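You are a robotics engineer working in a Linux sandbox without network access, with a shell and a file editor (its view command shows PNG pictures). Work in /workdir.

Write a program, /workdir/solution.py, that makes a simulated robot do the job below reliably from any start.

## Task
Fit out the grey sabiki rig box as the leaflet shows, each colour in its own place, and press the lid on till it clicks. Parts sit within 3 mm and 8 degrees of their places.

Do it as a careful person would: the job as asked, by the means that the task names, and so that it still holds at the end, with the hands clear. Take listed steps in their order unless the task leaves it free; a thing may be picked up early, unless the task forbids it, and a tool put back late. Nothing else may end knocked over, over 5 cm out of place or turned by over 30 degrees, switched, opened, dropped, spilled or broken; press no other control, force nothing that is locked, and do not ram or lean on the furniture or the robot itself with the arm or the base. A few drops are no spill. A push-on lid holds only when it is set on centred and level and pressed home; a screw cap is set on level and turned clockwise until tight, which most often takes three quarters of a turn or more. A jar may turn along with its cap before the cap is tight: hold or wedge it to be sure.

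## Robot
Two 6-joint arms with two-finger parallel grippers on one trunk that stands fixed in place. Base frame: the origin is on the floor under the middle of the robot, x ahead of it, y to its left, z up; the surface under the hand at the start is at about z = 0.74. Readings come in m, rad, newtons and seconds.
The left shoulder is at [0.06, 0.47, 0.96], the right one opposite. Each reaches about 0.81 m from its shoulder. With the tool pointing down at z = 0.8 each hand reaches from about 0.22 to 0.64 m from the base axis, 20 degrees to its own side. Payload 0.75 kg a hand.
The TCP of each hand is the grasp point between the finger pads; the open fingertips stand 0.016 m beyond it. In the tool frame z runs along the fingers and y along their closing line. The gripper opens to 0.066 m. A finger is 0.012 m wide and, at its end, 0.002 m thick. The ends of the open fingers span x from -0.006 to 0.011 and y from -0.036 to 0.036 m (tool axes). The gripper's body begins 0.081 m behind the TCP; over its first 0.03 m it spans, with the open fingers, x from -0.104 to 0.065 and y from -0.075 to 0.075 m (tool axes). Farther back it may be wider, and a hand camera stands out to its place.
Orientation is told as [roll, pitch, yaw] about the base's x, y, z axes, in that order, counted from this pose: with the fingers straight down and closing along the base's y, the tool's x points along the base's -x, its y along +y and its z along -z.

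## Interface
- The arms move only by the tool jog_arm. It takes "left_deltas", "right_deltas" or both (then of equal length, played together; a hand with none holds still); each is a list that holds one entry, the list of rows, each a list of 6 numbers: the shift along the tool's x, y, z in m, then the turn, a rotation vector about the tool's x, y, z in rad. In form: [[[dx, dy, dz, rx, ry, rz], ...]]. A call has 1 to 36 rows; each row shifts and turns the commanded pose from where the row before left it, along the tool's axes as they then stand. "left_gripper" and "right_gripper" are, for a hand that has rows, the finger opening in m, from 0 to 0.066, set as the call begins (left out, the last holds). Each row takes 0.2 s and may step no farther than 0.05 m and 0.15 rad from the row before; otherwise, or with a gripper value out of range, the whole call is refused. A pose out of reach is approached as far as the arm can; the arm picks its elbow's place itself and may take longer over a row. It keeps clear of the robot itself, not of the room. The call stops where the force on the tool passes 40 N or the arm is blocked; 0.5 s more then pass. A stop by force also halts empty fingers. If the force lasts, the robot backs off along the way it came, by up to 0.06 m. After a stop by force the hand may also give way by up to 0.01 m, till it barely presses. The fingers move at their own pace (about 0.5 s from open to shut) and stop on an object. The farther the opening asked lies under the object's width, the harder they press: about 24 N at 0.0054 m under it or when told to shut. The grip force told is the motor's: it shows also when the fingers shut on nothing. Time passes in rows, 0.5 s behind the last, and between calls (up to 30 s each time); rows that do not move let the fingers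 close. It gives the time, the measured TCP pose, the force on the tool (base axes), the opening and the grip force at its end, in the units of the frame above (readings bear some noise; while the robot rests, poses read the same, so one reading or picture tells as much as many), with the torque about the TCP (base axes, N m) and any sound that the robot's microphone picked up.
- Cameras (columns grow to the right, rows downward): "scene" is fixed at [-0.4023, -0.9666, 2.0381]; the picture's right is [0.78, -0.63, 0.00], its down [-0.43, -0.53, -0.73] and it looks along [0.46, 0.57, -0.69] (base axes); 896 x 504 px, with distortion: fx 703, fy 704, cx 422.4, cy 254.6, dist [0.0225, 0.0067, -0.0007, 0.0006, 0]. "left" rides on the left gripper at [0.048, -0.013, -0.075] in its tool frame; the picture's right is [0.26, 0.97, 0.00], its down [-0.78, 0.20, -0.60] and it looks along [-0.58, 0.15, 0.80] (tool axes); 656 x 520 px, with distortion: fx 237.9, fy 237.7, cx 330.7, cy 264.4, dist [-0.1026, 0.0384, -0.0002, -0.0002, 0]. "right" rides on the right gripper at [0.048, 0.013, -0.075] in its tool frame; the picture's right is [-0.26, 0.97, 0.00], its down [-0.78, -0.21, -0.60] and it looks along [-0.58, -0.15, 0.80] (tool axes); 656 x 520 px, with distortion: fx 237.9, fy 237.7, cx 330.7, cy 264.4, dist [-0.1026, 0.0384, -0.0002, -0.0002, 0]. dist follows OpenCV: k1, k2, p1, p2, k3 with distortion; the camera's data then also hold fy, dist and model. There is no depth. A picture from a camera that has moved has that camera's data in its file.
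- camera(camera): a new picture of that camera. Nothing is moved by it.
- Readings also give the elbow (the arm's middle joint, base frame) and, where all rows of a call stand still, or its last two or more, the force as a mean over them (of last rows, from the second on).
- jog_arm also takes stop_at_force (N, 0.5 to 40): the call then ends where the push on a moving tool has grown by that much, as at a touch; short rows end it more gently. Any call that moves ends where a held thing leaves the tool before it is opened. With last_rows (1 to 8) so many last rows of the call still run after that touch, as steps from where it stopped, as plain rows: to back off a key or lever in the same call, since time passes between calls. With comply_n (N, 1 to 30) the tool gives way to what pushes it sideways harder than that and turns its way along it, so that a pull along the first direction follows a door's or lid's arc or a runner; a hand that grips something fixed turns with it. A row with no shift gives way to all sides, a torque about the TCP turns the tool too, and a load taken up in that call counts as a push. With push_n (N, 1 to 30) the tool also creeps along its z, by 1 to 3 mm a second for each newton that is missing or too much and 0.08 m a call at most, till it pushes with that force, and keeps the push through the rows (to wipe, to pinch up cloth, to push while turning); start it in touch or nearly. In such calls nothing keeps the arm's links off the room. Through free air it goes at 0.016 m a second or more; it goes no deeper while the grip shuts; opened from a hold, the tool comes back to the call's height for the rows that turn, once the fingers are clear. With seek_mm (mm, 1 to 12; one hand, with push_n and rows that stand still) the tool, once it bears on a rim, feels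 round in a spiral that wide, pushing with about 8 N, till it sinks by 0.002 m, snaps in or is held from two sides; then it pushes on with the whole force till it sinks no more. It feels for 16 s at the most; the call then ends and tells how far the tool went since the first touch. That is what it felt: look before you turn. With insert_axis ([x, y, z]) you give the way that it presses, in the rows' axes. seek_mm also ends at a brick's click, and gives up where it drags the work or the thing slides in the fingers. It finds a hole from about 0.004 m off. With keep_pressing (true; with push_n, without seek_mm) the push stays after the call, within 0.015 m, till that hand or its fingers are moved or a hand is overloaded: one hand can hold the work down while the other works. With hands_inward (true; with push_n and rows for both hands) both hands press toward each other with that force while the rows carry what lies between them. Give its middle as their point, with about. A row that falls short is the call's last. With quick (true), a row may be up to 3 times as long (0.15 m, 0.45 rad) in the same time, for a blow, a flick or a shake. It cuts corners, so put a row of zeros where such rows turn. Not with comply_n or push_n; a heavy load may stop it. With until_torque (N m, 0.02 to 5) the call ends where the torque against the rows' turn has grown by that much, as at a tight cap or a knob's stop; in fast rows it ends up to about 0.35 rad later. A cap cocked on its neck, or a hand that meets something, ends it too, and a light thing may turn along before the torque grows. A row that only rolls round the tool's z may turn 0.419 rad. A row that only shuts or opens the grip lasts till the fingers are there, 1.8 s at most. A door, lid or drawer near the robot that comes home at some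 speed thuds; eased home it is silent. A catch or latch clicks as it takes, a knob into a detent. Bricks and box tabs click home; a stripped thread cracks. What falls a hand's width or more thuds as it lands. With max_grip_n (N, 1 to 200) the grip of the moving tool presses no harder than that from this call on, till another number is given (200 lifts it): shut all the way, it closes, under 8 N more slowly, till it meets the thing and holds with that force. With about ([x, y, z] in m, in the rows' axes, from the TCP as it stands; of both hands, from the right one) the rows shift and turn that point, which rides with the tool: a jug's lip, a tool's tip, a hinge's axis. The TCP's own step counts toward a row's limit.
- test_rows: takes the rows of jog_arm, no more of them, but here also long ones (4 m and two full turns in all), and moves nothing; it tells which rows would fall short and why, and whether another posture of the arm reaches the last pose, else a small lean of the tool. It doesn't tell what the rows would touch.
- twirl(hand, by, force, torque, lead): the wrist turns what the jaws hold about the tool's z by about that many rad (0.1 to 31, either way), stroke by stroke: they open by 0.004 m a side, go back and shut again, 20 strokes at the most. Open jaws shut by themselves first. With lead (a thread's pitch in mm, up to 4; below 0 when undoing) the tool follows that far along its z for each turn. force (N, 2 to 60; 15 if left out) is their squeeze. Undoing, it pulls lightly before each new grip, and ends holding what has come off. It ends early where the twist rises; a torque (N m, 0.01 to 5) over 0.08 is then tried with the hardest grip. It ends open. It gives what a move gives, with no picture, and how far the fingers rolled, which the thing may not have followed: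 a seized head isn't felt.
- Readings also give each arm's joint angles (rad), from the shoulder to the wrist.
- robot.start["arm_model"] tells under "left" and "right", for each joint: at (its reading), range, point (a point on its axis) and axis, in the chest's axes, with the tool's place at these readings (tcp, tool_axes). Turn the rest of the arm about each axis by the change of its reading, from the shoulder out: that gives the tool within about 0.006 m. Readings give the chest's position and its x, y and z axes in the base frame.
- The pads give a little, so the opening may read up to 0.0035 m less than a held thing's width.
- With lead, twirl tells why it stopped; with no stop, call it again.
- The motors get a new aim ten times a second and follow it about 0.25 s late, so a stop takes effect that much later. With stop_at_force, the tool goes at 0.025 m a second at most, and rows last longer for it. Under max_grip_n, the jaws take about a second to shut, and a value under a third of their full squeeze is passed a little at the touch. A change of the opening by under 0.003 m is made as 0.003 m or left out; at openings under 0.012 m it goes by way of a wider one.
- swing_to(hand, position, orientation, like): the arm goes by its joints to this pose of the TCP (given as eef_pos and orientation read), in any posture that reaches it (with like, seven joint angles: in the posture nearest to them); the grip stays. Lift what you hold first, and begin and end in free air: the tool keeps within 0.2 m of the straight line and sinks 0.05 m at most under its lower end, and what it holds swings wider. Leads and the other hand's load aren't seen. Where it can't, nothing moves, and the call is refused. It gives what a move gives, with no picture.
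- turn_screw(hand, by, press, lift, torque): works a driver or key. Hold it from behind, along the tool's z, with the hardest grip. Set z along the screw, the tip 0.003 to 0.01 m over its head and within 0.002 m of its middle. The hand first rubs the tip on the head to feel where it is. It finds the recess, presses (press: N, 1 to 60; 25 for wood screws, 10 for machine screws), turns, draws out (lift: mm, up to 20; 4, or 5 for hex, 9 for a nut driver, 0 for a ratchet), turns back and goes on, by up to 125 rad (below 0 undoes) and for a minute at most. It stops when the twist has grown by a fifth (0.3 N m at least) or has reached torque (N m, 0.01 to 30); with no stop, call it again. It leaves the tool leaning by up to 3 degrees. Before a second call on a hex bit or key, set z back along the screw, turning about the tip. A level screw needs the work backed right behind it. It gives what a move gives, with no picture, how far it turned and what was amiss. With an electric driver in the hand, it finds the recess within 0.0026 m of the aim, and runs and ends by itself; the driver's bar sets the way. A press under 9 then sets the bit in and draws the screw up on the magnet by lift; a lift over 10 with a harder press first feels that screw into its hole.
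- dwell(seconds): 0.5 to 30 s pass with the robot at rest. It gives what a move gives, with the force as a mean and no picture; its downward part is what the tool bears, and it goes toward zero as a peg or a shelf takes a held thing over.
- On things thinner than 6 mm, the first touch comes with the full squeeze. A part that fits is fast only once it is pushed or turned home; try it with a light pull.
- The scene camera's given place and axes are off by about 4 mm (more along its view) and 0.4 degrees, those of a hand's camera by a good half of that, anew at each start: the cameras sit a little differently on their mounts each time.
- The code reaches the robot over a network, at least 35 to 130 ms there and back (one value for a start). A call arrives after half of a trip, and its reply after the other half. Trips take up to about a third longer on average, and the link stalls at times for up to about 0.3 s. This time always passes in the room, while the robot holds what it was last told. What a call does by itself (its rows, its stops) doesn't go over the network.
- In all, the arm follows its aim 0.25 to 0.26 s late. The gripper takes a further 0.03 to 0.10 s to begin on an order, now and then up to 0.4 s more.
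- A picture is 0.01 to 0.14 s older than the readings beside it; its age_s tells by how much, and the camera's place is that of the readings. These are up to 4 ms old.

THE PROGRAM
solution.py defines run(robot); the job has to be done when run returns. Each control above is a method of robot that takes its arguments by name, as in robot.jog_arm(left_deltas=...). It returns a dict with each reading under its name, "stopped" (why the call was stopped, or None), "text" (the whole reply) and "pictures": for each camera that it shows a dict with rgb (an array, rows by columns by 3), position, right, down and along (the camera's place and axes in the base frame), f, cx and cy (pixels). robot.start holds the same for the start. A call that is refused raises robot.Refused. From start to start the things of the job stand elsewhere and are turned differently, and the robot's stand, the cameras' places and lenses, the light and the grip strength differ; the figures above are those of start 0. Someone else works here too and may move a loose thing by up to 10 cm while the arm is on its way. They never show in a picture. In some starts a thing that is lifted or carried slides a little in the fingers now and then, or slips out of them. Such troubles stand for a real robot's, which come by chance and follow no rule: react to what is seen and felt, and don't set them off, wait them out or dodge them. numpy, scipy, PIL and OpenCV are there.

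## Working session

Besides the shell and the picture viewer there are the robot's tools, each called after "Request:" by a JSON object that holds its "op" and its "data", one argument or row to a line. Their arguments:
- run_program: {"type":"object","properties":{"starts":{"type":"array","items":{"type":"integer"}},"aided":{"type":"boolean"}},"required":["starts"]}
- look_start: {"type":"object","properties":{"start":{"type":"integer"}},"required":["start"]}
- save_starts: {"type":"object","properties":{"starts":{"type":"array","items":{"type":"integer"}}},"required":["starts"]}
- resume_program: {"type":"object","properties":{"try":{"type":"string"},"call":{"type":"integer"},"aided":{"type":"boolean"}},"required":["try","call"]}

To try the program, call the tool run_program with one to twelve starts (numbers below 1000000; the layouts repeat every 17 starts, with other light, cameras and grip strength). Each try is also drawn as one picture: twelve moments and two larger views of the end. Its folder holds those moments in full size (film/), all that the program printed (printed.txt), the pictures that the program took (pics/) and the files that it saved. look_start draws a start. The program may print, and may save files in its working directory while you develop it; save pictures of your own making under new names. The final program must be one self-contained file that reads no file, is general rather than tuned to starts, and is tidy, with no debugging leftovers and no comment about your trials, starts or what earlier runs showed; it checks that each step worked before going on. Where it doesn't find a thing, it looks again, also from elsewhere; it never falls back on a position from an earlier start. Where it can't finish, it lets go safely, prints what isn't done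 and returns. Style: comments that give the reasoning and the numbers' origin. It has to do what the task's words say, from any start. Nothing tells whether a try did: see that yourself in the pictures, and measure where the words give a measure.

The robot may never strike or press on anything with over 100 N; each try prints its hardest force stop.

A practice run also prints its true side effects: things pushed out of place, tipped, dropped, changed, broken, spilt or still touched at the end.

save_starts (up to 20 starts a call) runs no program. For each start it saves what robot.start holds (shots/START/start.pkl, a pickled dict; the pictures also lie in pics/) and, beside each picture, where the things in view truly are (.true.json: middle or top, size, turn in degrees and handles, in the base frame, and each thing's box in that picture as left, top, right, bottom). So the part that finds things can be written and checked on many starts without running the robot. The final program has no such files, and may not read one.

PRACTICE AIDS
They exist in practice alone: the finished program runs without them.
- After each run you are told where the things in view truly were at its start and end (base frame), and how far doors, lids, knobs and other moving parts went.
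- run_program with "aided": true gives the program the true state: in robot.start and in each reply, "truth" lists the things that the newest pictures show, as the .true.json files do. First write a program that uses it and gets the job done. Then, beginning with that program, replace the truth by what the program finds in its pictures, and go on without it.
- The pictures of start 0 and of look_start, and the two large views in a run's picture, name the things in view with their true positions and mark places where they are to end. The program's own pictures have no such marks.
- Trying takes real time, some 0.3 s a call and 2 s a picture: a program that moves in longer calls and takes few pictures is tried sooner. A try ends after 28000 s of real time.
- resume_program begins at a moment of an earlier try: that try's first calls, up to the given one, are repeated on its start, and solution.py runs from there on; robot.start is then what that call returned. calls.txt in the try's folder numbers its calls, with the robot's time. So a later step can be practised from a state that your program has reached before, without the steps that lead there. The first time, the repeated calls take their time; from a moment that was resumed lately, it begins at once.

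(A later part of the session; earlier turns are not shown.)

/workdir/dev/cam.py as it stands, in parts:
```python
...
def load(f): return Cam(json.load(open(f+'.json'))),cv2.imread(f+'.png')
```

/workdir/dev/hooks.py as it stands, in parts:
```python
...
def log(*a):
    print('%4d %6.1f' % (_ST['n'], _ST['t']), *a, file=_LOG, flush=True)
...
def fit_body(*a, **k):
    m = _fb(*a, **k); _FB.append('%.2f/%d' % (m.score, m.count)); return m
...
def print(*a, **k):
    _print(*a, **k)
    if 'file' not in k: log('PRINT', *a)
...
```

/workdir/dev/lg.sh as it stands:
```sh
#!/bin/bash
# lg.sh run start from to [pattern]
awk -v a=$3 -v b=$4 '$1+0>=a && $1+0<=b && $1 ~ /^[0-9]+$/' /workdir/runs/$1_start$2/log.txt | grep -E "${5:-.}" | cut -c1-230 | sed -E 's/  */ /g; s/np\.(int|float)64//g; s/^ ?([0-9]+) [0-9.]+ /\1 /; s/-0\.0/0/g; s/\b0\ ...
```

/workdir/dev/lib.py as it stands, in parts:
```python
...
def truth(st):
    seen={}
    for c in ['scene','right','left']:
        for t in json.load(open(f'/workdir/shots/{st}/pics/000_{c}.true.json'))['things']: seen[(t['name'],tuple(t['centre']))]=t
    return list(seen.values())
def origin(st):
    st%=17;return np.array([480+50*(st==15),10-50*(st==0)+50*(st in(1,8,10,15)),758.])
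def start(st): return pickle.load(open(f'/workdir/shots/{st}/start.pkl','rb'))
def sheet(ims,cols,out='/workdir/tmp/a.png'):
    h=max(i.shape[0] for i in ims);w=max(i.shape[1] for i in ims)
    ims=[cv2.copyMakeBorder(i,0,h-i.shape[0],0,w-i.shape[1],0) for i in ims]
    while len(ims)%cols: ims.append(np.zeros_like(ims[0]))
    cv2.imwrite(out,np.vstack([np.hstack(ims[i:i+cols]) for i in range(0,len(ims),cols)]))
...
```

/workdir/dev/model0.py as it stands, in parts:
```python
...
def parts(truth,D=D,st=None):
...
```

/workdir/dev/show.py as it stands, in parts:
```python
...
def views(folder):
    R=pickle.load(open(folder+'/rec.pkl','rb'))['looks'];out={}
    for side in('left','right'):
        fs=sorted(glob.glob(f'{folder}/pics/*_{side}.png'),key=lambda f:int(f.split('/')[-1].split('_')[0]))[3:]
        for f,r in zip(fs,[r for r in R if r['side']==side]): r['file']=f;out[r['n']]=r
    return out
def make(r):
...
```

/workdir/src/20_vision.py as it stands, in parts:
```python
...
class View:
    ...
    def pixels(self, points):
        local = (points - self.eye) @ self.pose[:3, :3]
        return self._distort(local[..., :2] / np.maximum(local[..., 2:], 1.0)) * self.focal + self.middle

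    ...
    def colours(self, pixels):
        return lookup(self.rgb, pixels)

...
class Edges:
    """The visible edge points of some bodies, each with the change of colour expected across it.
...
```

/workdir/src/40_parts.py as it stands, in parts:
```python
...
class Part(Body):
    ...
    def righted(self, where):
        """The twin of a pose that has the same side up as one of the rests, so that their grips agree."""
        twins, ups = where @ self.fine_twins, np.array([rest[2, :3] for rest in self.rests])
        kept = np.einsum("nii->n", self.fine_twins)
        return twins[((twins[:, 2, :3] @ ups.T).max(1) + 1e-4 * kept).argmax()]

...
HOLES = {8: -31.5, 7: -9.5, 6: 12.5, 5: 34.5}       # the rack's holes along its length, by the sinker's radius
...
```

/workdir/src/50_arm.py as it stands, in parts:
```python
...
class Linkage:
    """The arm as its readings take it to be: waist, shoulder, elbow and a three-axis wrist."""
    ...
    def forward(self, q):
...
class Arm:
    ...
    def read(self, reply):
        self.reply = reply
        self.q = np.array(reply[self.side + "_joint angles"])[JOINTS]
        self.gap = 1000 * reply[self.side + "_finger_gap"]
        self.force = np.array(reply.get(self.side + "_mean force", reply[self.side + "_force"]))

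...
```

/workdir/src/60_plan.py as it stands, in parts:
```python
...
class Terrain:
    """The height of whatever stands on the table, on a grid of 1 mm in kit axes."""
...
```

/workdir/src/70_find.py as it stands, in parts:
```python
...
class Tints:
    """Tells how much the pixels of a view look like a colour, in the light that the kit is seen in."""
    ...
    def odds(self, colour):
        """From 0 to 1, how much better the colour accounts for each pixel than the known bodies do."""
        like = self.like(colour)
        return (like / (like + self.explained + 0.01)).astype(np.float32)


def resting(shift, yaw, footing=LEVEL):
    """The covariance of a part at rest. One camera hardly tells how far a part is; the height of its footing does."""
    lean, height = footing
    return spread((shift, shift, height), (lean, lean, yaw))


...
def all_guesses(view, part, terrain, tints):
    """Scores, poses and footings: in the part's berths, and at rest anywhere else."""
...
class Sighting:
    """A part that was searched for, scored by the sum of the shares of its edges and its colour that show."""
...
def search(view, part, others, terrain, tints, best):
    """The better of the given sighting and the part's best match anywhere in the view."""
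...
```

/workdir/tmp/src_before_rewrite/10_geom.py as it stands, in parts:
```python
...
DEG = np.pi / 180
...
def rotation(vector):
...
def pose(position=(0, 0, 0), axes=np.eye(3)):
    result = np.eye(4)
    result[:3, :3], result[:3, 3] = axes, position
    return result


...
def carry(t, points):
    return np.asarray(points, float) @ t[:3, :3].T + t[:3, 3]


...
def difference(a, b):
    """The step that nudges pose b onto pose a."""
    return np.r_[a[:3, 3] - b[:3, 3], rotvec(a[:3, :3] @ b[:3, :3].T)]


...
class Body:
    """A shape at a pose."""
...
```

View /workdir/tmp/a.png

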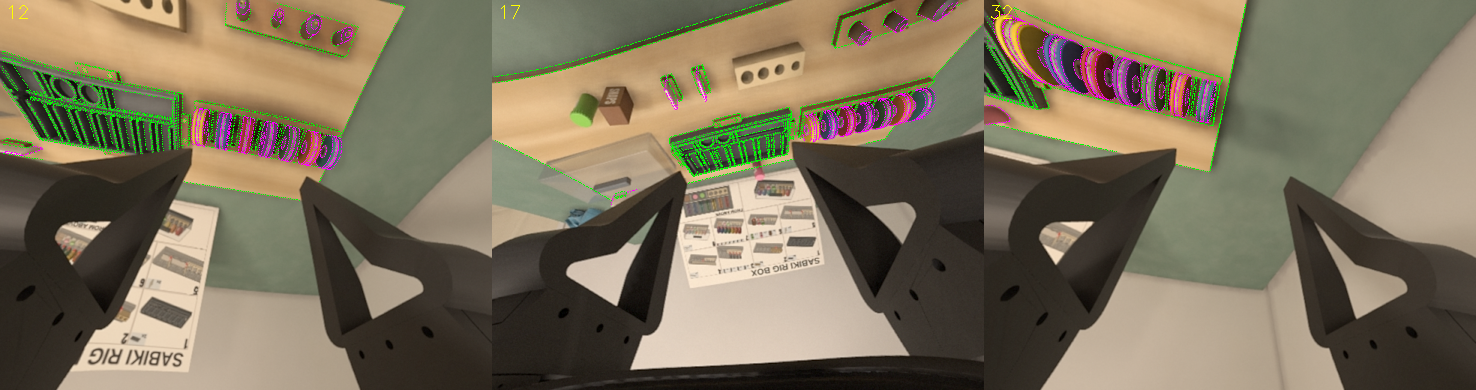

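```bash
cd /workdir && cat > dev/tfind.py <<'E'
# true and false scores of the search in the recorded survey views: tfind.py key run:start ...
import sys;ARGS=sys.argv[1:];sys.argv=['x']
exec(open('/workdir/dev/show.py').read())
def true_pose(p,st):
    if p.name=='lid': return pose((-25,-255,23)) if st%17!=14 else pose((-126,-279,23),rotation(Z*np.pi/2))
    t={t['name']:t for t in truth(st%17)}[p.name];R=rotation(Z*(t['yaw']+90)*DEG)
    if t['tilt']>45: R=rotation(Z*t['yaw']*DEG)@rotation(X*np.pi/2)
    return p.righted(pose(np.array(t['centre'])*1000-origin(st),R))
def survey_views(run,st):
    V=views(f'/workdir/runs/{run}_start{st}')
    first=min([int(l.split()[0]) for l in open(f'/workdir/runs/{run}_start{st}/log.txt') if ' pick ' in l])
    for n in V:
        if n<=first and V[n]['score']>0.42:
            v=make(V[n]);last=make(V[max(m for m in V if m<=first)])
            for p,q in zip(v.parts,last.parts): p.pose=q.pose if p.homes else true_pose(p,st)
            yield n,v
if __name__=='__main__' and ARGS:
  for a in ARGS[1:]:
    run,st=a.split(':');st=int(st)
    for n,v in survey_views(run,st):
        for p in v.parts:
            if p.homes or ARGS[0] not in p.name: continue
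            T=p.pose;others=v.fix+[q for q in v.parts if q is not p and (q.homes or q.name=='lid')]
            ter=Terrain(others);ti=Tints(v,others);vis=len(Edges(v,[p],others,shun=v.hand));out=[]
            for outline,where,footing in all_guesses(v,p,ter,ti):
                m=fit_body(v,Body(p.shape,where),others,resting(3,8,footing),v.hand)
                d=np.linalg.norm(m.pose[:3,3]-T[:3,3])
                if m.score+outline>0.6 or d<5: out.append('%s%.2f+%.2f/%d'%('T' if d<5 else 'f',outline,m.score,m.count))
            s=search(v,p,others,ter,ti,Sighting())
            if out or vis>60: print(st,n,p.name[:6],'vis',vis,' '.join(out),'=>',s.pose is not None and '%.2f %s'%(s.score,'OK' if np.linalg.norm(s.pose[:3,3]-T[:3,3])<5 else 'FALSE'),flush=True)
E
(python3 dev/tfind.py rack 013:102 013:103 013:104 013:105 013:106 013:107 > tmp/o1.txt &  python3 dev/tfind.py rack 013:108 013:109 013:110 013:116 013:117 013:118 > tmp/o2.txt; wait); cat tmp/o1.txt tmp/o2.txt | cut -c1-150
```

```text
102 17 sinker vis 358 T0.29+0.58/339 f0.24+0.45/325 f0.23+0.47/347 f0.48+0.45/325 T0.48+0.58/343 T0.43+0.85/338 => 1.37 OK
102 19 sinker vis 0 f0.40+0.27/152 f0.38+0.26/152 f0.38+0.27/152 => False
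103 12 sinker vis 64  => False
103 17 sinker vis 365 T0.24+0.66/360 f0.23+0.46/349 T0.37+0.66/360 => 1.24 OK
104 17 sinker vis 308 T0.37+0.78/307 f0.35+0.47/298 f0.28+0.41/301 => 1.18 OK
105 12 sinker vis 23 f0.47+0.21/215 f0.37+0.29/205 => False
105 14 sinker vis 0 f0.41+0.20/327 => False
105 32 sinker vis 0 f0.17+0.48/232 f0.40+0.23/273 => 0.86 FALSE
105 17 sinker vis 260 f0.47+0.21/293 f0.42+0.38/336 => False
105 19 sinker vis 14 f0.55+0.26/147 f0.47+0.27/155 f0.46+0.25/152 => False
105 23 sinker vis 0 f0.61+0.19/197 f0.60+0.24/202 f0.57+0.26/217 => False
105 29 sinker vis 0 f0.43+0.37/248 f0.41+0.24/255 f0.40+0.25/256 => False
106 17 sinker vis 312 T0.48+0.55/278 f0.43+0.63/256 f0.39+0.48/181 T0.46+0.54/280 f0.42+0.37/305 => 1.26 OK
106 19 sinker vis 13 f0.44+0.26/150 f0.41+0.27/143 => False
107 12 sinker vis 172  => False
107 17 sinker vis 321 f0.45+0.56/292 T0.44+0.63/323 T0.37+0.63/323 => 1.29 OK
107 19 sinker vis 0 f0.54+0.26/143 f0.52+0.26/145 f0.47+0.28/151 => False
108 12 sinker vis 207  => False
108 17 sinker vis 319 f0.50+0.55/291 T0.46+0.81/320 f0.35+0.47/275 T0.43+0.60/324 f0.37+0.48/322 f0.31+0.45/328 => 1.26 OK
108 19 sinker vis 40 f0.43+0.27/150 f0.42+0.28/135 f0.42+0.30/144 => False
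109 12 sinker vis 263 f0.32+0.45/290 T0.32+0.62/259 f0.30+0.32/298 => 1.27 OK
109 17 sinker vis 266 f0.41+0.30/91 f0.41+0.32/89 f0.30+0.30/71 f0.37+0.29/152 f0.30+0.34/149 => False
110 12 sinker vis 193 f0.27+0.37/58 => False
110 32 sinker vis 0 f0.20+0.47/231 f0.20+0.47/244 => 0.92 FALSE
110 17 sinker vis 303  => False
110 19 sinker vis 0 f0.56+0.20/168 f0.52+0.22/162 f0.44+0.27/144 => False
110 29 sinker vis 0 f0.41+0.26/239 f0.40+0.22/240 f0.39+0.22/241 => False
116 12 sinker vis 9 f0.42+0.23/241 f0.41+0.23/243 => False
116 32 sinker vis 0 f0.16+0.48/225 f0.16+0.48/238 f0.15+0.46/212 => 0.88 FALSE
116 17 sinker vis 369 T0.37+0.57/366 f0.37+0.50/336 f0.30+0.36/379 T0.36+0.57/366 f0.35+0.47/135 f0.31+0.33/146 => 1.16 OK
116 23 sinker vis 0 f0.49+0.16/256 f0.46+0.18/254 f0.46+0.16/250 => False
117 12 sinker vis 207  => False
117 32 sinker vis 0 f0.15+0.48/236 => 0.86 FALSE
117 17 sinker vis 302 f0.41+0.23/273 => False
117 19 sinker vis 0 f0.44+0.18/157 f0.43+0.26/151 f0.42+0.25/152 => False
117 29 sinker vis 0 f0.45+0.29/250 f0.41+0.21/246 => False
118 17 sinker vis 370 T0.27+0.64/359 f0.27+0.54/331 T0.23+0.25/360 => 1.15 OK
118 19 sinker vis 0 f0.45+0.23/160 f0.45+0.23/164 f0.42+0.25/156 => False
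```

```bash
cd /workdir && cat > tmp/t6.py <<'E'
import sys;sys.argv=['x']
exec(open('/workdir/dev/tfind.py').read())
ims=[]
for st,nn in ((110,17),(105,17),(117,17),(103,17)):
    v=dict(survey_views('013',st))[nn];p=v.parts[0]
    others=v.fix+[q for q in v.parts if q is not p and (q.homes or q.name=='lid')];ti=Tints(v,others)
    c=v.pixels(p.pose[:3,3]).astype(int);y0=max(c[1]-60,0);sl=np.s_[y0:y0+120,c[0]-80:c[0]+80]
    print(st,ti.gain,[v.colours(v.pixels(carry(p.pose,(0,y,15))))/ti.gain for y in list(HOLES.values())+[-43]])
    for im in (v.rgb[:,:,::-1],)+tuple(np.repeat(ti.odds(k[0])[...,None],3,2)*255 for k in p.keys): ims.append(cv2.resize(im[sl].astype(np.uint8),None,fx=2.2,fy=2.2))
sheet(ims,3)
E
python3 tmp/t6.py
```

```text
110 [0.76 0.74 0.7 ] [array([90.4 , 70.24, 47.06]), array([103.61,  82.9 ,  56.98]), array([108.02,  86.27,  61.51]), array([90.59, 73.4 , 47.76]), array([292.34, 247.28, 185.27])]
105 [0.73 0.7  0.63] [array([73.61, 59.88, 39.6 ]), array([66.07, 53.5 , 37.87]), array([45.95, 35.55, 21.78]), array([74.64, 60.55, 39.94]), array([70.95, 55.66, 39.2 ])]
117 [0.88 0.92 0.92] [array([106.86,  86.53,  60.1 ]), array([102.21,  82.22,  59.36]), array([96.22, 78.23, 55.34]), array([87.79, 71.06, 51.15]), array([277.67, 236.84, 178.56])]
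103 [0.73 0.77 0.78] [array([92.94, 73.04, 50.79]), array([97.72, 78.61, 55.06]), array([82.87, 65.63, 44.01]), array([84.89, 68.11, 46.  ]), array([280.28, 235.21, 174.22])]
```

View /workdir/tmp/a.png

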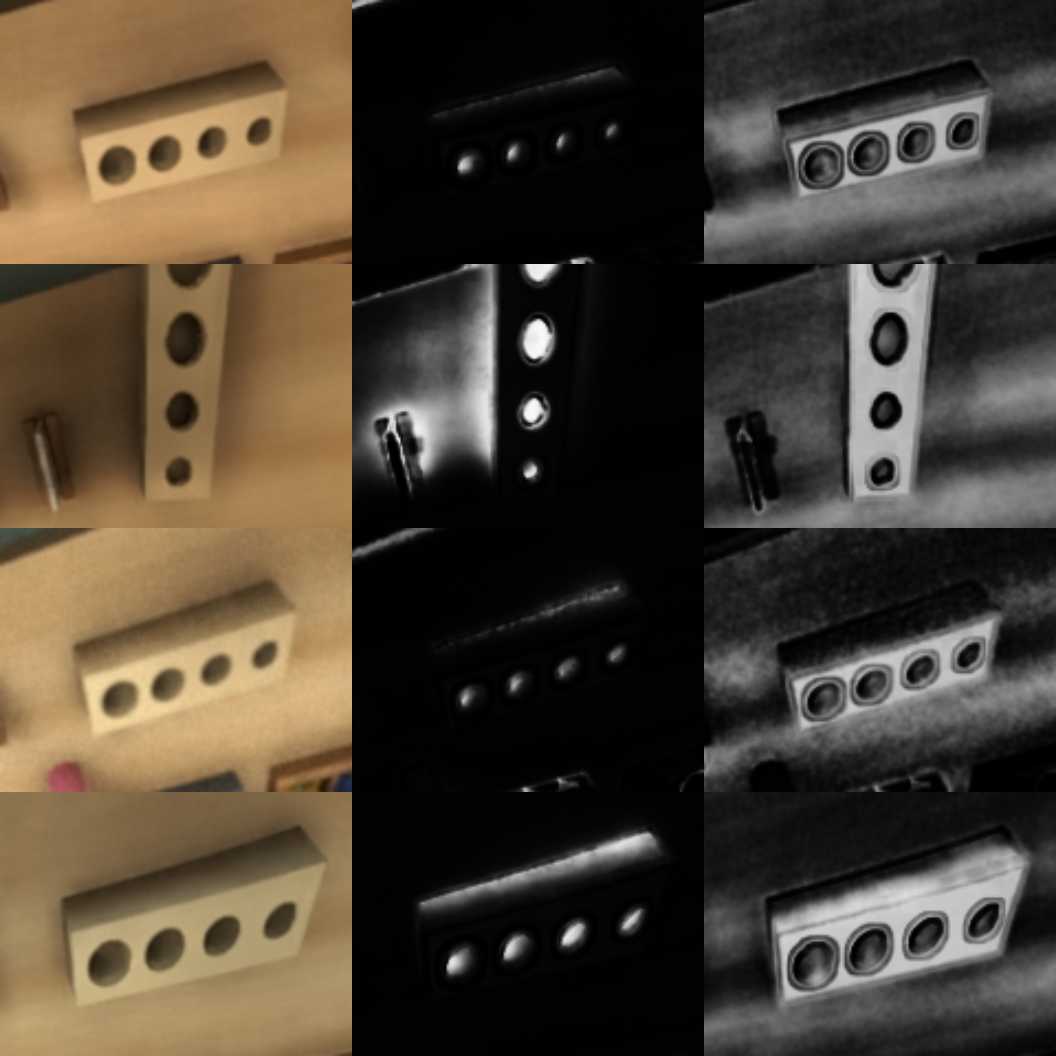

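```bash
cd /workdir && grep -h -A3 'GO_IN.*True' runs/013_start*/log.txt >/dev/null; for s in 102 103 104 106 107 108 109 116 118; do echo -n "$s: "; awk '/GO_IN.*sinker True/{f=1;next} /== FIT| pick /{f=0} f&&/see [0-9]+ mm/{sub(/.*see /,"");sub(/ mm sinker/,"");sub(/moved.*at/,"");sub(/\[.*\]/,"");printf "%s; ",$0}' runs/013_start$s/log.txt; echo; done; python3 dev/show.py 013 106 86,88 3 200,60,440,300 plain
```

```text
102: 16 True 0.70/78 0.71/87 0.70/91 0.68/90 0.68/82   (2, 0.15); 14 True 0.73/64   (2, 0.15); 12 True 0.59/62 0.60/68 0.56/72 0.35/76 0.50/63   (2, 0.15); 10 True 0.42/56 0.51/63 0.49/66 0.34/69 0.42/56   (4, 1.5); 10 True 0.55/46 0.56/49 0.59/53 0.60/53 0.57/44   (2, 0.15); 16 True 0.60/88 0.63/95 0.55/102 0.33/119 0.63/89   (2, 0.15); 
103: 16 True 0.73/83   (2, 0.15); 14 True 0.60/63 0.60/73 0.55/73 0.34/84 0.65/66   (2, 0.15); 12 True 0.50/59 0.53/61 0.46/70 0.31/81 0.42/61   (2, 0.15); 10 True 0.44/56 0.47/62 0.47/65 0.30/73 0.49/56   (2, 0.15); 
104: 16 True 0.76/86   (2, 0.15); 14 True 0.64/60 0.68/69 0.38/74 0.39/75 0.64/61   (2, 0.15); 12 True 0.61/59 0.62/66 0.61/68 0.53/70 0.59/63   (2, 0.15); 10 True 0.55/54 0.52/63 0.49/66 0.49/69 0.56/56   (2, 0.15); 
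106: 16 True 0.62/84 0.59/90 0.33/104 0.36/109 0.62/87   (2, 0.15); 14 True 0.64/62 0.65/69 0.59/71 0.39/81 0.65/61   (2, 0.15); 12 True 0.53/60 0.50/65 0.50/70 0.36/79 0.53/61   (2, 0.15); 12 True 0.63/52 0.67/55 0.72/58   (4, 1.5); 10 True 0.45/55 0.48/64 0.44/63 0.34/73 0.41/59   (2, 0.15); 
107: 16 True 0.67/87 0.58/98 0.53/102 0.31/105 0.66/88   (2, 0.15); 14 True 0.51/61 0.52/71 0.45/73 0.35/81 0.54/62   (2, 0.15); 12 True 0.51/60 0.52/61 0.49/69 0.30/76 0.54/62   (2, 0.15); 10 True 0.45/55 0.47/57 0.44/65 0.50/59 0.46/56   (2, 0.15); 
108: 16 True 0.73/84   (2, 0.15); 14 True 0.53/62 0.59/65 0.46/76 0.42/79 0.54/63   (2, 0.15); 14 True 0.60/56 0.56/61 0.57/60 0.64/61 0.60/56   (2, 0.15); 12 True 0.48/61 0.47/69 0.46/71 0.24/81 0.49/58   (2, 0.15); 10 True 0.44/58 0.46/63 0.41/67 0.38/74 0.47/59   (2, 0.15); 
109: 16 True 0.73/85   (2, 0.15); 14 True 0.63/61 0.58/70 0.58/71 0.38/80 0.64/62   (2, 0.15); 12 True 0.46/60 0.56/59 0.53/68 0.38/80 0.52/58   (4, 1.5); 12 True 0.65/52 0.67/56 0.73/56   (4, 1.5); 10 True 0.43/54 0.52/59 0.48/65 0.40/71 0.52/58   (4, 1.5); 10 True 0.64/43 0.66/49 0.66/54 0.72/56 0.64/44   (2, 0.15); 
116: 16 True 0.74/83   (2, 0.15); 14 True 0.70/63 0.69/70 0.63/71 0.41/78 0.72/66   (2, 0.15); 12 True 0.54/60 0.58/68 0.56/70 0.39/78 0.58/62   (2, 0.15); 10 True 0.46/54 0.48/62 0.56/57 0.30/71 0.52/55   (4, 1.5); 10 True 0.70/45 0.67/47 0.68/53 0.71/54 0.69/44   (2, 0.15); 
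118: 16 True 0.71/84 0.62/96 0.50/102 0.36/104 0.70/82   (2, 0.15); 14 True 0.56/63 0.55/70 0.46/72 0.36/80 0.53/63   (2, 0.15); 12 True 0.55/59 0.55/69 0.52/71 0.47/76 0.55/61   (2, 0.15); 10 True 0.53/54 0.52/61 0.48/67 0.30/77 0.48/55   (2, 0.15); 
```

View /workdir/tmp/a.png

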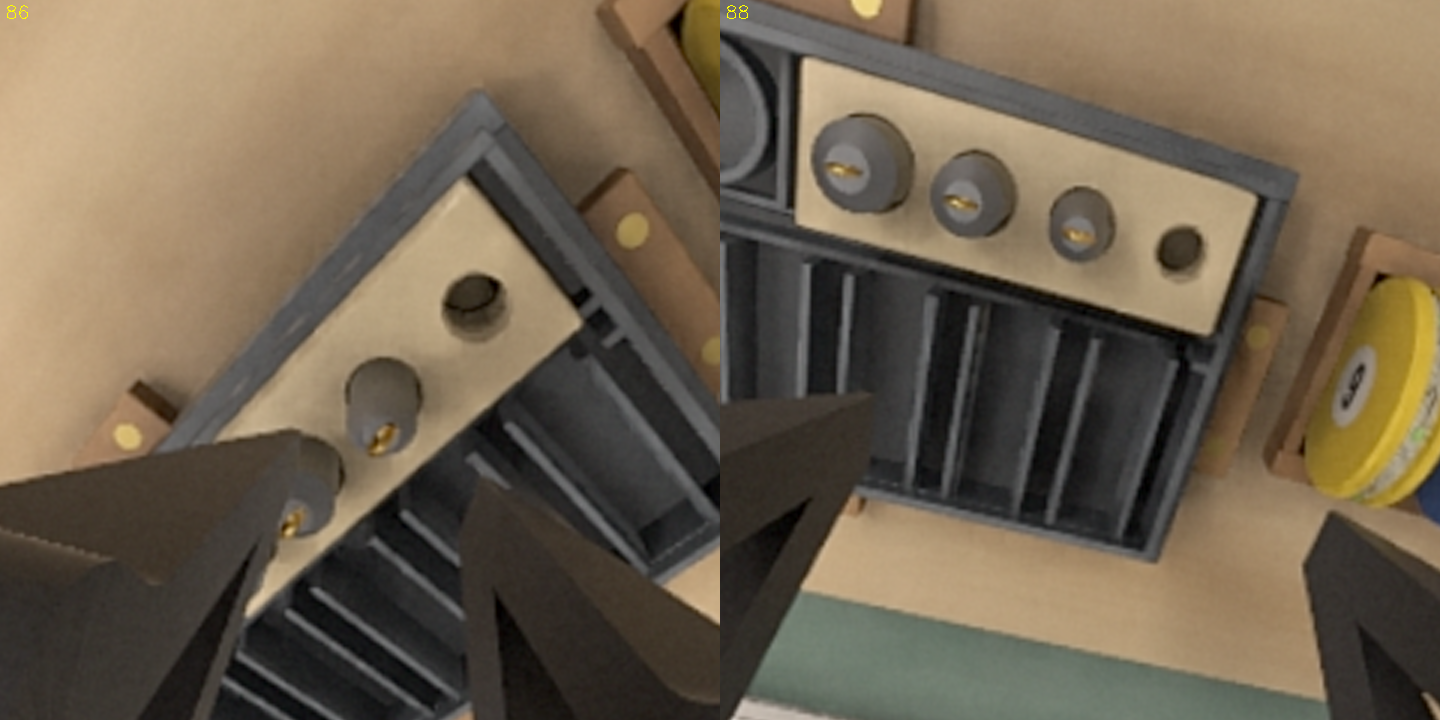

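```bash
cd /workdir && dev/lg.sh 013 106 77 86 'see|load|passes|GO_IN|look' | cut -c1-170; echo; n=$(grep -m1 'PRINT snap' runs/013_start108/log.txt | awk '{print $1}'); dev/lg.sh 013 108 $((n-16)) $((n+12)) 'see|search|pick|GO_IN|fingers|PRINT|FIT|look|move' | cut -c1-190
```

```text
79 look l score 0.77 news (-0.6 0 -0.4 | 0 0.1 0) off (0.8 -0.2 1.0 | -0.3 -0.3 0.1)
79 see 12 mm sinker True 0.51/45 moved (0.5 -0.2 0 | 2.0 1.2 -0.1) at [-154.8 309.9 24.5] (2, 0.15)
81 look l score 0.58 news (-0.6 0.2 -0.5 | 0.1 0 -0.1) off (-1.0 -1.1 -1.6 | 0.1 0.1 0.2)
81 load True 0.56/62 0.59/65 0.59/64 0.35/67 0.59/63 0.54/74 0.60/64 from seat (-0.4 0 0.2 | 0.5 -1.4 0) at [-33. 68.9 69. ]
81 see sinker rack True 0.64/207 moved (-0.7 0.1 0 | 0.1 -0.1 -0.7) at [-32.9 57.7 18.9] (0.3, 0.1)
82 passes (0 0 17.5 | 0 0 0) True part off (0.8 0.7 16.5 | 0.2 -0.1 -0.2)
83 passes (0 0 -0.5 | 0 0 0) True part off (0.6 0.3 0.4 | 0 -0.1 0.2)
83 GO_IN 12 mm sinker True height -0.5 final
86 look l score 0.58 news (-0.2 -0.1 0.2 | 0.1 -0.1 -0.1) off (0.4 -0.1 2.5 | -0.1 -0.5 0)
86 see 12 mm sinker True 0.53/60 0.50/65 0.50/70 0.36/79 0.53/61 moved (-2.5 2.8 0 | -3.8 -3.1 0) at [-35.3 73.1 33.3] (2, 0.15)

182 look r score 0.69 news (-0.4 -0.1 -0.1 | 0 0 0) off (-0.1 0 -0.4 | 0.1 -0.4 0.3)
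182 see snap carton True 0.70/74 0.53/134 moved (-1.1 2.2 3.7 | -4.4 -0.2 -0.7) at [-149.8 -171.2 33.7] (4, 1.5)
184 look r score 0.69 news (0.1 0.2 0.4 | 0 0 0) off (0.7 -0.6 -0.7 | 0.1 -0.3 -0.3)
184 see snap carton True 0.75/105 moved (-0.8 1.3 -3.0 | -1.5 0 -0.4) at [-150.6 -169.9 30.6] (4, 1.5)
184 pick snap carton ('right', 4, 28.4)
186 look r score 0.69 news (0 0 0.1 | 0 0 -0.1) off (0.7 -0.9 1.3 | 0 0.1 0.1)
186 see snap carton True 0.72/101 0.66/74 moved (0.2 1.5 1.5 | -3.1 1.7 -0.2) at [-150.4 -168.5 32.2] (4, 1.5)
188 look r score 0.69 news (0.2 -0.4 -0.4 | -0.1 0 0) off (0 -0.9 -1.2 | -0.5 0.1 0)
188 see snap carton True 0.48/106 0.44/113 moved (-0.1 -0.8 -3.1 | -4.7 0.5 -1.1) at [-150.5 -169.3 29.1] (4, 1.5)
188 pick snap carton ('right', 4, 28.4)
190 look r score 0.68 news (0.4 0.2 0.3 | 0 -0.1 0) off (0.3 -0.1 -0.3 | 0.1 -0.5 -0.2)
190 see snap carton True 0.49/104 0.70/101 moved (0.4 4.3 -1.2 | 0.5 1.7 1.1) at [-150.1 -165. 27.9] (4, 1.5)
192 look r score 0.69 news (0.3 0.2 0.5 | 0.1 -0.1 0) off (0.1 0.1 -0.6 | 0.1 -0.2 0)
192 see snap carton True 0.65/93 0.65/93 moved (0.1 -0.3 -3.7 | -1.1 1.7 -0.4) at [-150. -165.3 24.2] (4, 1.5)
192 pick snap carton ('right', 4, 28.4)
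194 look r score 0.68 news (-0.3 -0.1 -0.3 | -0.1 0.1 0) off (-0.6 -0.6 0.7 | 0 0.1 0.2)
194 see snap carton True 0.66/94 0.65/85 moved (1.2 1.2 0.8 | -0.1 0.4 0.4) at [-148.8 -164.1 25. ] (4, 1.5)
195 move r at [-148.7 -160.4 51.7] off (0.3 1.0 -0.1 | -0.1 0 -0.2) lag [1 5 -2 4 7 -4] sag [-3 1 10 1 0 -6] F [-0.5, 0, 1.7] gap 42.2
196 fingers r 0 -> 0 N 21.1 {'max_grip_n': 8}
197 fingers r 42.2 -> 42.5 N 0.1 {}
198 move r at [-149.7 -161.5 84. ] off (-0.7 -0.1 2.7 | 0.2 0.1 -0.2) lag [-6 25 17 2 2 -3] sag [-3 1 10 1 0 -6] F [0.5, -0.2, -1.5] gap 42.5
198 PRINT snap carton: the fingers shut to 0 mm on 28.4 mm
200 look r score 0.65 news (0.2 -0.1 -0.6 | 0 0 -0.1) off (-0.3 1.1 0.7 | 0.5 0 -0.1)
200 search snap carton 0.87 [-148.8 -162.9 24. ] z[-0. 0. 1.] x[0.45 0.89 -0. ] (0.3, 0.1)
202 look r score 0.66 news (0.2 0.2 0.2 | 0 0 -0.1) off (1.8 -1.1 -0.9 | -0.1 -0.2 -0.1)
204 look r score 0.67 news (-0.3 0 -0.1 | 0 0 0) off (-2.8 1.2 2.4 | 0.2 0.1 0)
204 search snap carton 1.37 [-137.2 -165.5 14.2] z[-0.88 0.47 0. ] x[0. 0. -1.] (0.3, 0.1)
204 pick snap carton ('right', 276, 26.5)
207 look r score 0.70 news (-0.5 -0.2 -0.6 | 0 -0.1 -0.1) off (-1.2 1.2 14.3 | 0.8 -0.4 0.1)
207 see snap carton True 0.66/167 0.66/167 moved (-0.2 -0.1 0 | -0.2 0.3 0.6) at [-137.4 -165.6 14.2] (0.3, 0.1)
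208 move r at [-162.1 -151.4 82.3] off (-0.9 1.6 62.8 | 1.1 -0.8 -0.2) lag [6 -172 31 53 92 -112] sag [-1 -15 11 6 4 -12] F [0.4, 0.6, 1.1] gap 39.5
209 move r at [-162.6 -152.1 119. ] off (-1.5 0.9 63.4 | 1.0 -0.7 -0.1) lag [6 -163 9 51 104 -120] sag [-1 -15 11 6 4 -12] F [-0.7, -0.8, 1.2] gap 39.5
209 PRINT snap carton: a finger came down on something
209 pick snap carton ('right', 278, 26.5)
```

```bash
cd /workdir && dev/lg.sh 013 108 0 181 'carton|FIT short' | cut -c1-170 | tail -9;  dev/lg.sh 013 108 174 181 'land|move|travel' | cut -c1-170; cat > dev/far.py <<'E'
# far.py run: moves that ended far from their aim without force
import sys;run=sys.argv[1];sys.argv=['x']
exec(open('/workdir/dev/lib.py').read())
for f in sorted(glob.glob(f'/workdir/runs/{run}_start*')):
    st=int(f.split('start')[1]);S=pickle.load(open(f+'/rec.pkl','rb'))['sends'];k=0
    for s in S:
        L=Linkage(start(st%17),s['side']);T=L.forward(s['q']);A=s['aims'][-1];d=difference(T,A)
        extra=[l for l in s['reply']['text'].split('\n') if not l.startswith(('t:','left_','right_','chest','heard'))]
        if np.linalg.norm(d[:3])>25 and k<3:
            k+=1;print(st,s['n'],s['side'][0],'aim',A[:3,3].round(),'z',A[:3,2],'x',A[:3,0],'off',d[:3].round(),'F',s['reply'][s['side']+'_force'],'q',s['q'],extra[:3])
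E
python3 dev/far.py 013 | cut -c1-420
```

```text
170 see snap carton True 0.23/202 0.28/193 0.27/193 0.22/152 0.42/106 moved (-10.0 1.1 -2.9 | -7.3 -5.7 1.6) at [-147. -158.9 21.1] (4, 1.5)
172 see snap carton True 0.04/98 0.39/129 0.28/131 0.31/74 0.41/74 moved (2.6 -8.6 0.2 | 0.9 0.4 1.4) at [-134.4 -168.6 24.2] (4, 1.5)
172 pick snap carton ('right', 0, 28.4)
174 see snap carton True 0.42/93 0.40/87 moved (2.0 -1.8 -0.2 | 1.3 -5.9 -0.2) at [-132.4 -170.3 24. ] (4, 1.5)
176 see snap carton True 0.45/108 0.59/74 moved (-7.7 -5.1 2.2 | 3.6 1.9 1.3) at [-140.1 -175.5 26.3] (4, 1.5)
176 pick snap carton ('right', 0, 28.4)
178 see snap carton True 0.61/102 0.61/102 moved (0.7 1.1 4.3 | 8.9 -4.1 0) at [-139.4 -174.3 30.5] (4, 1.5)
180 see snap carton True 0.59/105 0.68/103 moved (-9.3 0.9 -0.5 | 6.6 -5.1 -1.2) at [-148.7 -173.4 30. ] (4, 1.5)
180 pick snap carton ('right', 4, 28.4)
174 see snap carton True 0.42/93 0.40/87 moved (2.0 -1.8 -0.2 | 1.3 -5.9 -0.2) at [-132.4 -170.3 24. ] (4, 1.5)
175 land r at [-132.4 -167.8 70.6] off (0.8 0.3 1.1 | 0.1 0 0) lag [-5 3 -3 9 10 -13] sag [-1 4 6 4 4 -7] F [1.1, 1.1, 0.7] gap 42.2
176 see snap carton True 0.45/108 0.59/74 moved (-7.7 -5.1 2.2 | 3.6 1.9 1.3) at [-140.1 -175.5 26.3] (4, 1.5)
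177 land r at [-140. -174.9 94. ] off (-0.1 0 -0.9 | -0.1 0.2 0) lag [-1 7 -3 3 11 -8] sag [-2 4 5 4 5 -8] F [-0.7, 0, 0.7] gap 42.2
177 travel r [-140. -175. 95.] z [0.06 0.1 -0.99] q [0.86 0.3 1.91 01 0.76 -0.26]
178 see snap carton True 0.61/102 0.61/102 moved (0.7 1.1 4.3 | 8.9 -4.1 0) at [-139.4 -174.3 30.5] (4, 1.5)
179 land r at [-140.2 -178.1 79. ] off (1.0 0 1.8 | 0.3 0 -0.1) lag [-3 1 -3 9 11 -12] sag [-2 5 5 5 6 -9] F [0.7, -0.2, 2.0] gap 42.2
180 see snap carton True 0.59/105 0.68/103 moved (-9.3 0.9 -0.5 | 6.6 -5.1 -1.2) at [-148.7 -173.4 30. ] (4, 1.5)
181 land r at [-151.2 -177.5 100.6] off (0.3 0.1 -0.3 | 0.1 -0.4 0.2) lag [-4 2 2 7 2 -8] sag [-3 3 4 8 7 -12] F [-0.2, -0.6, 2.6] gap 42.2
181 travel r [-152. -178. 101.] z [0.1 0.14 -0.99] q [0.88 0.23 2. 03 0.68 -0.21]
```

```bash
cd /workdir && sed -i 's/run=sys.argv\[1\]/RUN=sys.argv[1]/; s/{run}/{RUN}/' dev/far.py; python3 dev/far.py 013 | cut -c1-420; dev/lg.sh 013 108 0 172 'search snap|FIT short|see snap|pick snap' | cut -c1-170 | tail -9
```

```text
102 32 l aim [452.  19. 836.] z [ 0.01 -0.22 -0.98] x [ 0.08 -0.97  0.22] off [ -3.   6. -27.] F [4.0, -3.5, -2.6] q [0.8  0.95 0.9  0.15 1.18 2.4 ] ["left joints allow a turn about the tool's z of: [5.411, -0.524]"]
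102 35 l aim [454.  21. 858.] z [ 0.02 -0.22 -0.98] x [ 0.07 -0.97  0.22] off [ -6.   6. -30.] F [0.4, -1.1, -1.3] q [0.8  0.91 0.9  0.15 1.21 2.41] ["left joints allow a turn about the tool's z of: [5.411, -0.524]"]
102 47 l aim [455. -11. 876.] z [ 0.05 -0.32 -0.95] x [ 0.07 -0.94  0.32] off [ -6.   5. -32.] F [-0.1, -0.4, -1.5] q [0.83 0.93 0.83 0.2  1.17 2.42] ["left joints allow a turn about the tool's z of: [5.411, -0.524]"]
103 45 l aim [455.  74. 868.] z [ 0.06 -0.02 -1.  ] x [-0.84  0.54 -0.06] off [ -5.   7. -27.] F [0.8, 0.3, -1.7] q [ 0.79  0.83  1.   -0.03  1.31  0.23] ["left joints allow a turn about the tool's z of: [3.142, -2.793]"]
103 57 l aim [455.  96. 866.] z [ 0.06 -0.01 -1.  ] x [-0.45  0.89 -0.04] off [ -5.   6. -25.] F [0.1, 0.5, -1.9] q [ 0.77  0.77  1.13 -0.04  1.25 -0.33] ["left joints allow a turn about the tool's z of: [2.618, -3.316]"]
103 93 r aim [470.  66. 841.] z [ 0.06  0.56 -0.82] x [0.02 0.82 0.57] off [ -5.  -7. -32.] F [4.6, 4.6, -2.2] q [0.82 1.06 0.76 0.43 0.93 2.23] ["right joints allow a turn about the tool's z of: [0.698, -5.236]"]
104 29 l aim [447.  52. 831.] z [ 0.07 -0.07 -1.  ] x [ 0.03  1.   -0.07] off [ -2.   6. -25.] F [4.7, -4.6, -2.8] q [ 0.82  0.88  1.02  0.    1.18 -0.78] ["left joints allow a turn about the tool's z of: [2.269, -3.84]"]
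104 32 l aim [450.  52. 853.] z [ 0.07 -0.08 -0.99] x [ 0.03  1.   -0.08] off [ -5.   6. -27.] F [1.4, -1.4, -0.7] q [ 0.82  0.85  1.02 -0.    1.21 -0.78] ["left joints allow a turn about the tool's z of: [2.269, -3.84]"]
104 44 l aim [452.  24. 873.] z [ 0.06 -0.19 -0.98] x [ 0.04  0.98 -0.19] off [ -5.   5. -31.] F [0.4, -0.5, -1.8] q [ 0.82  0.88  0.91  0.09  1.23 -0.8 ] ["left joints allow a turn about the tool's z of: [2.269, -3.84]"]
105 43 r aim [477.   7. 841.] z [ 0.02  0.49 -0.87] x [0.07 0.87 0.49] off [ -3.  -8. -25.] F [4.2, 2.4, -2.2] q [0.74 0.94 0.95 0.42 0.97 2.2 ] ["right joints allow a turn about the tool's z of: [0.873, -5.236]"]
105 45 r aim [476.   5. 858.] z [ 0.02  0.45 -0.89] x [0.06 0.89 0.45] off [ -4.  -6. -29.] F [1.8, 1.0, -1.1] q [0.75 0.93 0.91 0.37 1.03 2.25] ["right joints allow a turn about the tool's z of: [0.698, -5.236]"]
105 52 r aim [478.   8. 844.] z [ 0.02  0.5  -0.87] x [0.06 0.86 0.5 ] off [ -5.  -6. -28.] F [3.5, 3.4, -2.4] q [0.74 0.95 0.94 0.44 0.97 2.17] ["right joints allow a turn about the tool's z of: [0.873, -5.236]"]
106 35 l aim [454.  61. 853.] z [ 0.02 -0.05 -1.  ] x [ 0.08  1.   -0.05] off [ -4.   7. -26.] F [2.2, -2.1, -2.0] q [ 0.79  0.89  0.94  0.02  1.31 -0.85] ["left joints allow a turn about the tool's z of: [2.094, -3.84]"]
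106 46 l aim [457.  32. 869.] z [ 0.08 -0.12 -0.99] x [-0.82  0.55 -0.13] off [ -5.   6. -30.] F [0.7, -1.1, -2.5] q [0.83 0.9  0.87 0.01 1.28 0.23] ["left joints allow a turn about the tool's z of: [3.142, -2.793]"]
106 53 l aim [455.  37. 864.] z [ 0.16 -0.15 -0.98] x [-0.8   0.55 -0.22] off [ -6.   4. -29.] F [1.6, -3.4, -1.5] q [ 0.84  0.82  1.05 -0.02  1.1   0.24] ["left joints allow a turn about the tool's z of: [3.316, -2.793]"]
107 31 l aim [454.  61. 837.] z [ 0.03 -0.03 -1.  ] x [-0.    1.   -0.03] off [ -4.   5. -25.] F [4.1, -5.0, -2.0] q [ 0.8   0.92  0.94  0.    1.29 -0.76] ["left joints allow a turn about the tool's z of: [2.269, -3.665]"]
107 34 l aim [450.  61. 830.] z [ 0.03 -0.03 -1.  ] x [-0.    1.   -0.03] off [ -3.   6. -26.] F [3.1, -4.3, -1.1] q [ 0.81  0.92  0.96  0.    1.27 -0.76] ["left joints allow a turn about the tool's z of: [2.269, -3.665]"]
107 38 l aim [452.  59. 854.] z [ 0.03 -0.03 -1.  ] x [ 0.    1.   -0.03] off [ -5.   7. -27.] F [0.7, -0.3, -1.7] q [ 0.81  0.89  0.94 -0.01  1.32 -0.75] ["left joints allow a turn about the tool's z of: [2.269, -3.665]"]
108 34 l aim [451.  62. 852.] z [ 0.04 -0.03 -1.  ] x [-0.06  1.   -0.04] off [ -5.   6. -26.] F [-0.2, -0.3, -1.8] q [ 0.81  0.88  0.96 -0.01  1.31 -0.7 ] ["left joints allow a turn about the tool's z of: [2.269, -3.665]"]
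108 45 l aim [453.  33. 863.] z [ 0.06 -0.12 -0.99] x [-0.54  0.83 -0.14] off [ -5.   5. -28.] F [0.4, -0.8, -2.4] q [ 0.83  0.9   0.89  0.04  1.27 -0.17] ["left joints allow a turn about the tool's z of: [2.793, -3.142]"]
108 53 l aim [453.  32. 871.] z [ 0.12 -0.23 -0.97] x [-0.53  0.81 -0.26] off [ -5.   6. -28.] F [1.0, -0.3, -1.8] q [ 0.82  0.79  1.08  0.07  1.07 -0.2 ] ["left joints allow a turn about the tool's z of: [2.793, -3.142]"]
109 34 l aim [453.  68. 853.] z [ 0.02 -0.02 -1.  ] x [ 0.   -1.    0.02] off [ -5.   6. -26.] F [3.0, -1.7, -1.6] q [0.8  0.87 0.97 0.   1.31 2.37] ["left joints allow a turn about the tool's z of: [5.411, -0.698]"]
109 46 l aim [455.  33. 870.] z [ 0.11 -0.13 -0.99] x [-0.7   0.7  -0.17] off [ -5.   6. -29.] F [2.1, -2.8, -2.1] q [0.83 0.86 0.95 0.   1.21 0.04] ["left joints allow a turn about the tool's z of: [2.967, -2.967]"]
109 65 l aim [455.  51. 870.] z [ 0.04 -0.01 -1.  ] x [-0.25  0.97 -0.02] off [ -5.   6. -28.] F [0.9, -0.5, -1.9] q [ 0.82  0.93  0.81 -0.02  1.42 -0.49] ["left joints allow a turn about the tool's z of: [2.443, -3.491]"]
110 43 r aim [479.  37. 836.] z [-0.01  0.54 -0.84] x [0.03 0.84 0.54] off [ -0.  -9. -26.] F [3.6, 0.5, 1.9] q [0.75 1.06 0.75 0.48 1.03 2.16] ["right joints allow a turn about the tool's z of: [0.873, -5.236]"]
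110 47 r aim [478.  35. 854.] z [-0.01  0.51 -0.86] x [0.03 0.86 0.51] off [ -4.  -4. -31.] F [4.4, 3.8, -1.5] q [0.76 1.06 0.69 0.44 1.1  2.23] ["right joints allow a turn about the tool's z of: [0.698, -5.236]"]
110 54 r aim [479.  39. 838.] z [-0.02  0.56 -0.82] x [0.03 0.83 0.56] off [ -3.  -7. -28.] F [5.2, 3.4, 0.3] q [0.75 1.06 0.77 0.53 1.01 2.13] ["right joints allow a turn about the tool's z of: [0.873, -5.061]"]
116 49 l aim [453.  64. 853.] z [-0.01 -0.05 -1.  ] x [-0.05  1.   -0.05] off [ -6.   7. -28.] F [0.3, -0.3, -2.5] q [ 0.79  0.89  0.94  0.04  1.33 -0.75] ["left joints allow a turn about the tool's z of: [2.269, -3.665]"]
116 61 l aim [456.  34. 872.] z [ 0.08 -0.14 -0.99] x [-0.74  0.66 -0.15] off [ -4.   6. -28.] F [2.2, -0.6, -1.3] q [0.82 0.87 0.92 0.04 1.25 0.07] ["left joints allow a turn about the tool's z of: [3.142, -2.967]"]
116 73 l aim [455.  56. 871.] z [-0.01 -0.04 -1.  ] x [-0.54  0.84 -0.03] off [ -4.   7. -29.] F [0.0, -0.2, -1.8] q [ 0.8   0.93  0.82  0.03  1.43 -0.21] ["left joints allow a turn about the tool's z of: [2.793, -3.142]"]
117 43 r aim [525.  -0. 837.] z [ 0.05  0.48 -0.87] x [-0.07  0.88  0.48] off [ -3.  -8. -26.] F [2.6, -0.2, -1.5] q [0.68 1.1  0.66 0.38 1.09 2.08] ["right joints allow a turn about the tool's z of: [0.873, -5.061]"]
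117 45 r aim [524.  -2. 857.] z [ 0.06  0.45 -0.89] x [-0.07  0.89  0.44] off [ -3.  -6. -32.] F [4.3, 3.0, -2.5] q [0.69 1.1  0.6  0.34 1.16 2.13] ["right joints allow a turn about the tool's z of: [0.873, -5.061]"]
117 52 r aim [525.   1. 838.] z [ 0.05  0.48 -0.88] x [-0.06  0.88  0.47] off [ -7.  -3. -29.] F [7.8, 6.3, -1.3] q [0.69 1.11 0.64 0.38 1.09 2.09] ["right joints allow a turn about the tool's z of: [0.873, -5.061]"]
118 35 l aim [449.  62. 851.] z [ 0.03 -0.04 -1.  ] x [-0.01  1.   -0.04] off [ -5.   6. -26.] F [1.0, -1.2, -2.4] q [ 0.81  0.87  0.98  0.    1.29 -0.75] ["left joints allow a turn about the tool's z of: [2.269, -3.665]"]
118 47 l aim [455.  33. 871.] z [ 0.12 -0.13 -0.98] x [-0.7   0.69 -0.17] off [ -5.   5. -28.] F [1.7, -1.7, -2.8] q [ 0.84  0.86  0.95 -0.    1.21  0.06] ["left joints allow a turn about the tool's z of: [2.967, -2.967]"]
118 62 l aim [452.  54. 858.] z [ 0.03 -0.05 -1.  ] x [-0.27  0.96 -0.06] off [ -4.   7. -27.] F [4.4, -5.2, -1.3] q [ 0.81  0.89  0.92  0.01  1.32 -0.49] ["left joints allow a turn about the tool's z of: [2.443, -3.491]"]
17 search snap carton 1.42 [-112.2 -213.2 24. ] z[0. 0. 1.] x[-0.91 -0.41 0. ] (0.3, 0.1)
131 == FIT short divider True (-0.7 -0.9 0 | 3.4 0.6 -0.3)
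151 == FIT short divider True (-0.2 0.6 0 | 0.4 0 -0.1)
151 pick snap carton ('right', 193, 26.5)
153 see snap carton True 0.47/145 0.48/145 moved (-0.1 0.7 0 | 0.2 0.1 0.2) at [-112.3 -212.6 24. ] (0.3, 0.1)
156 see snap carton True 0.43/112 moved (-0.2 0.8 0 | -0.2 0.4 -0.3) at [-112.6 -211.8 24.1] (1, 0.1)
170 see snap carton True 0.23/202 0.28/193 0.27/193 0.22/152 0.42/106 moved (-10.0 1.1 -2.9 | -7.3 -5.7 1.6) at [-147. -158.9 21.1] (4, 1.5)
172 see snap carton True 0.04/98 0.39/129 0.28/131 0.31/74 0.41/74 moved (2.6 -8.6 0.2 | 0.9 0.4 1.4) at [-134.4 -168.6 24.2] (4, 1.5)
172 pick snap carton ('right', 0, 28.4)
```

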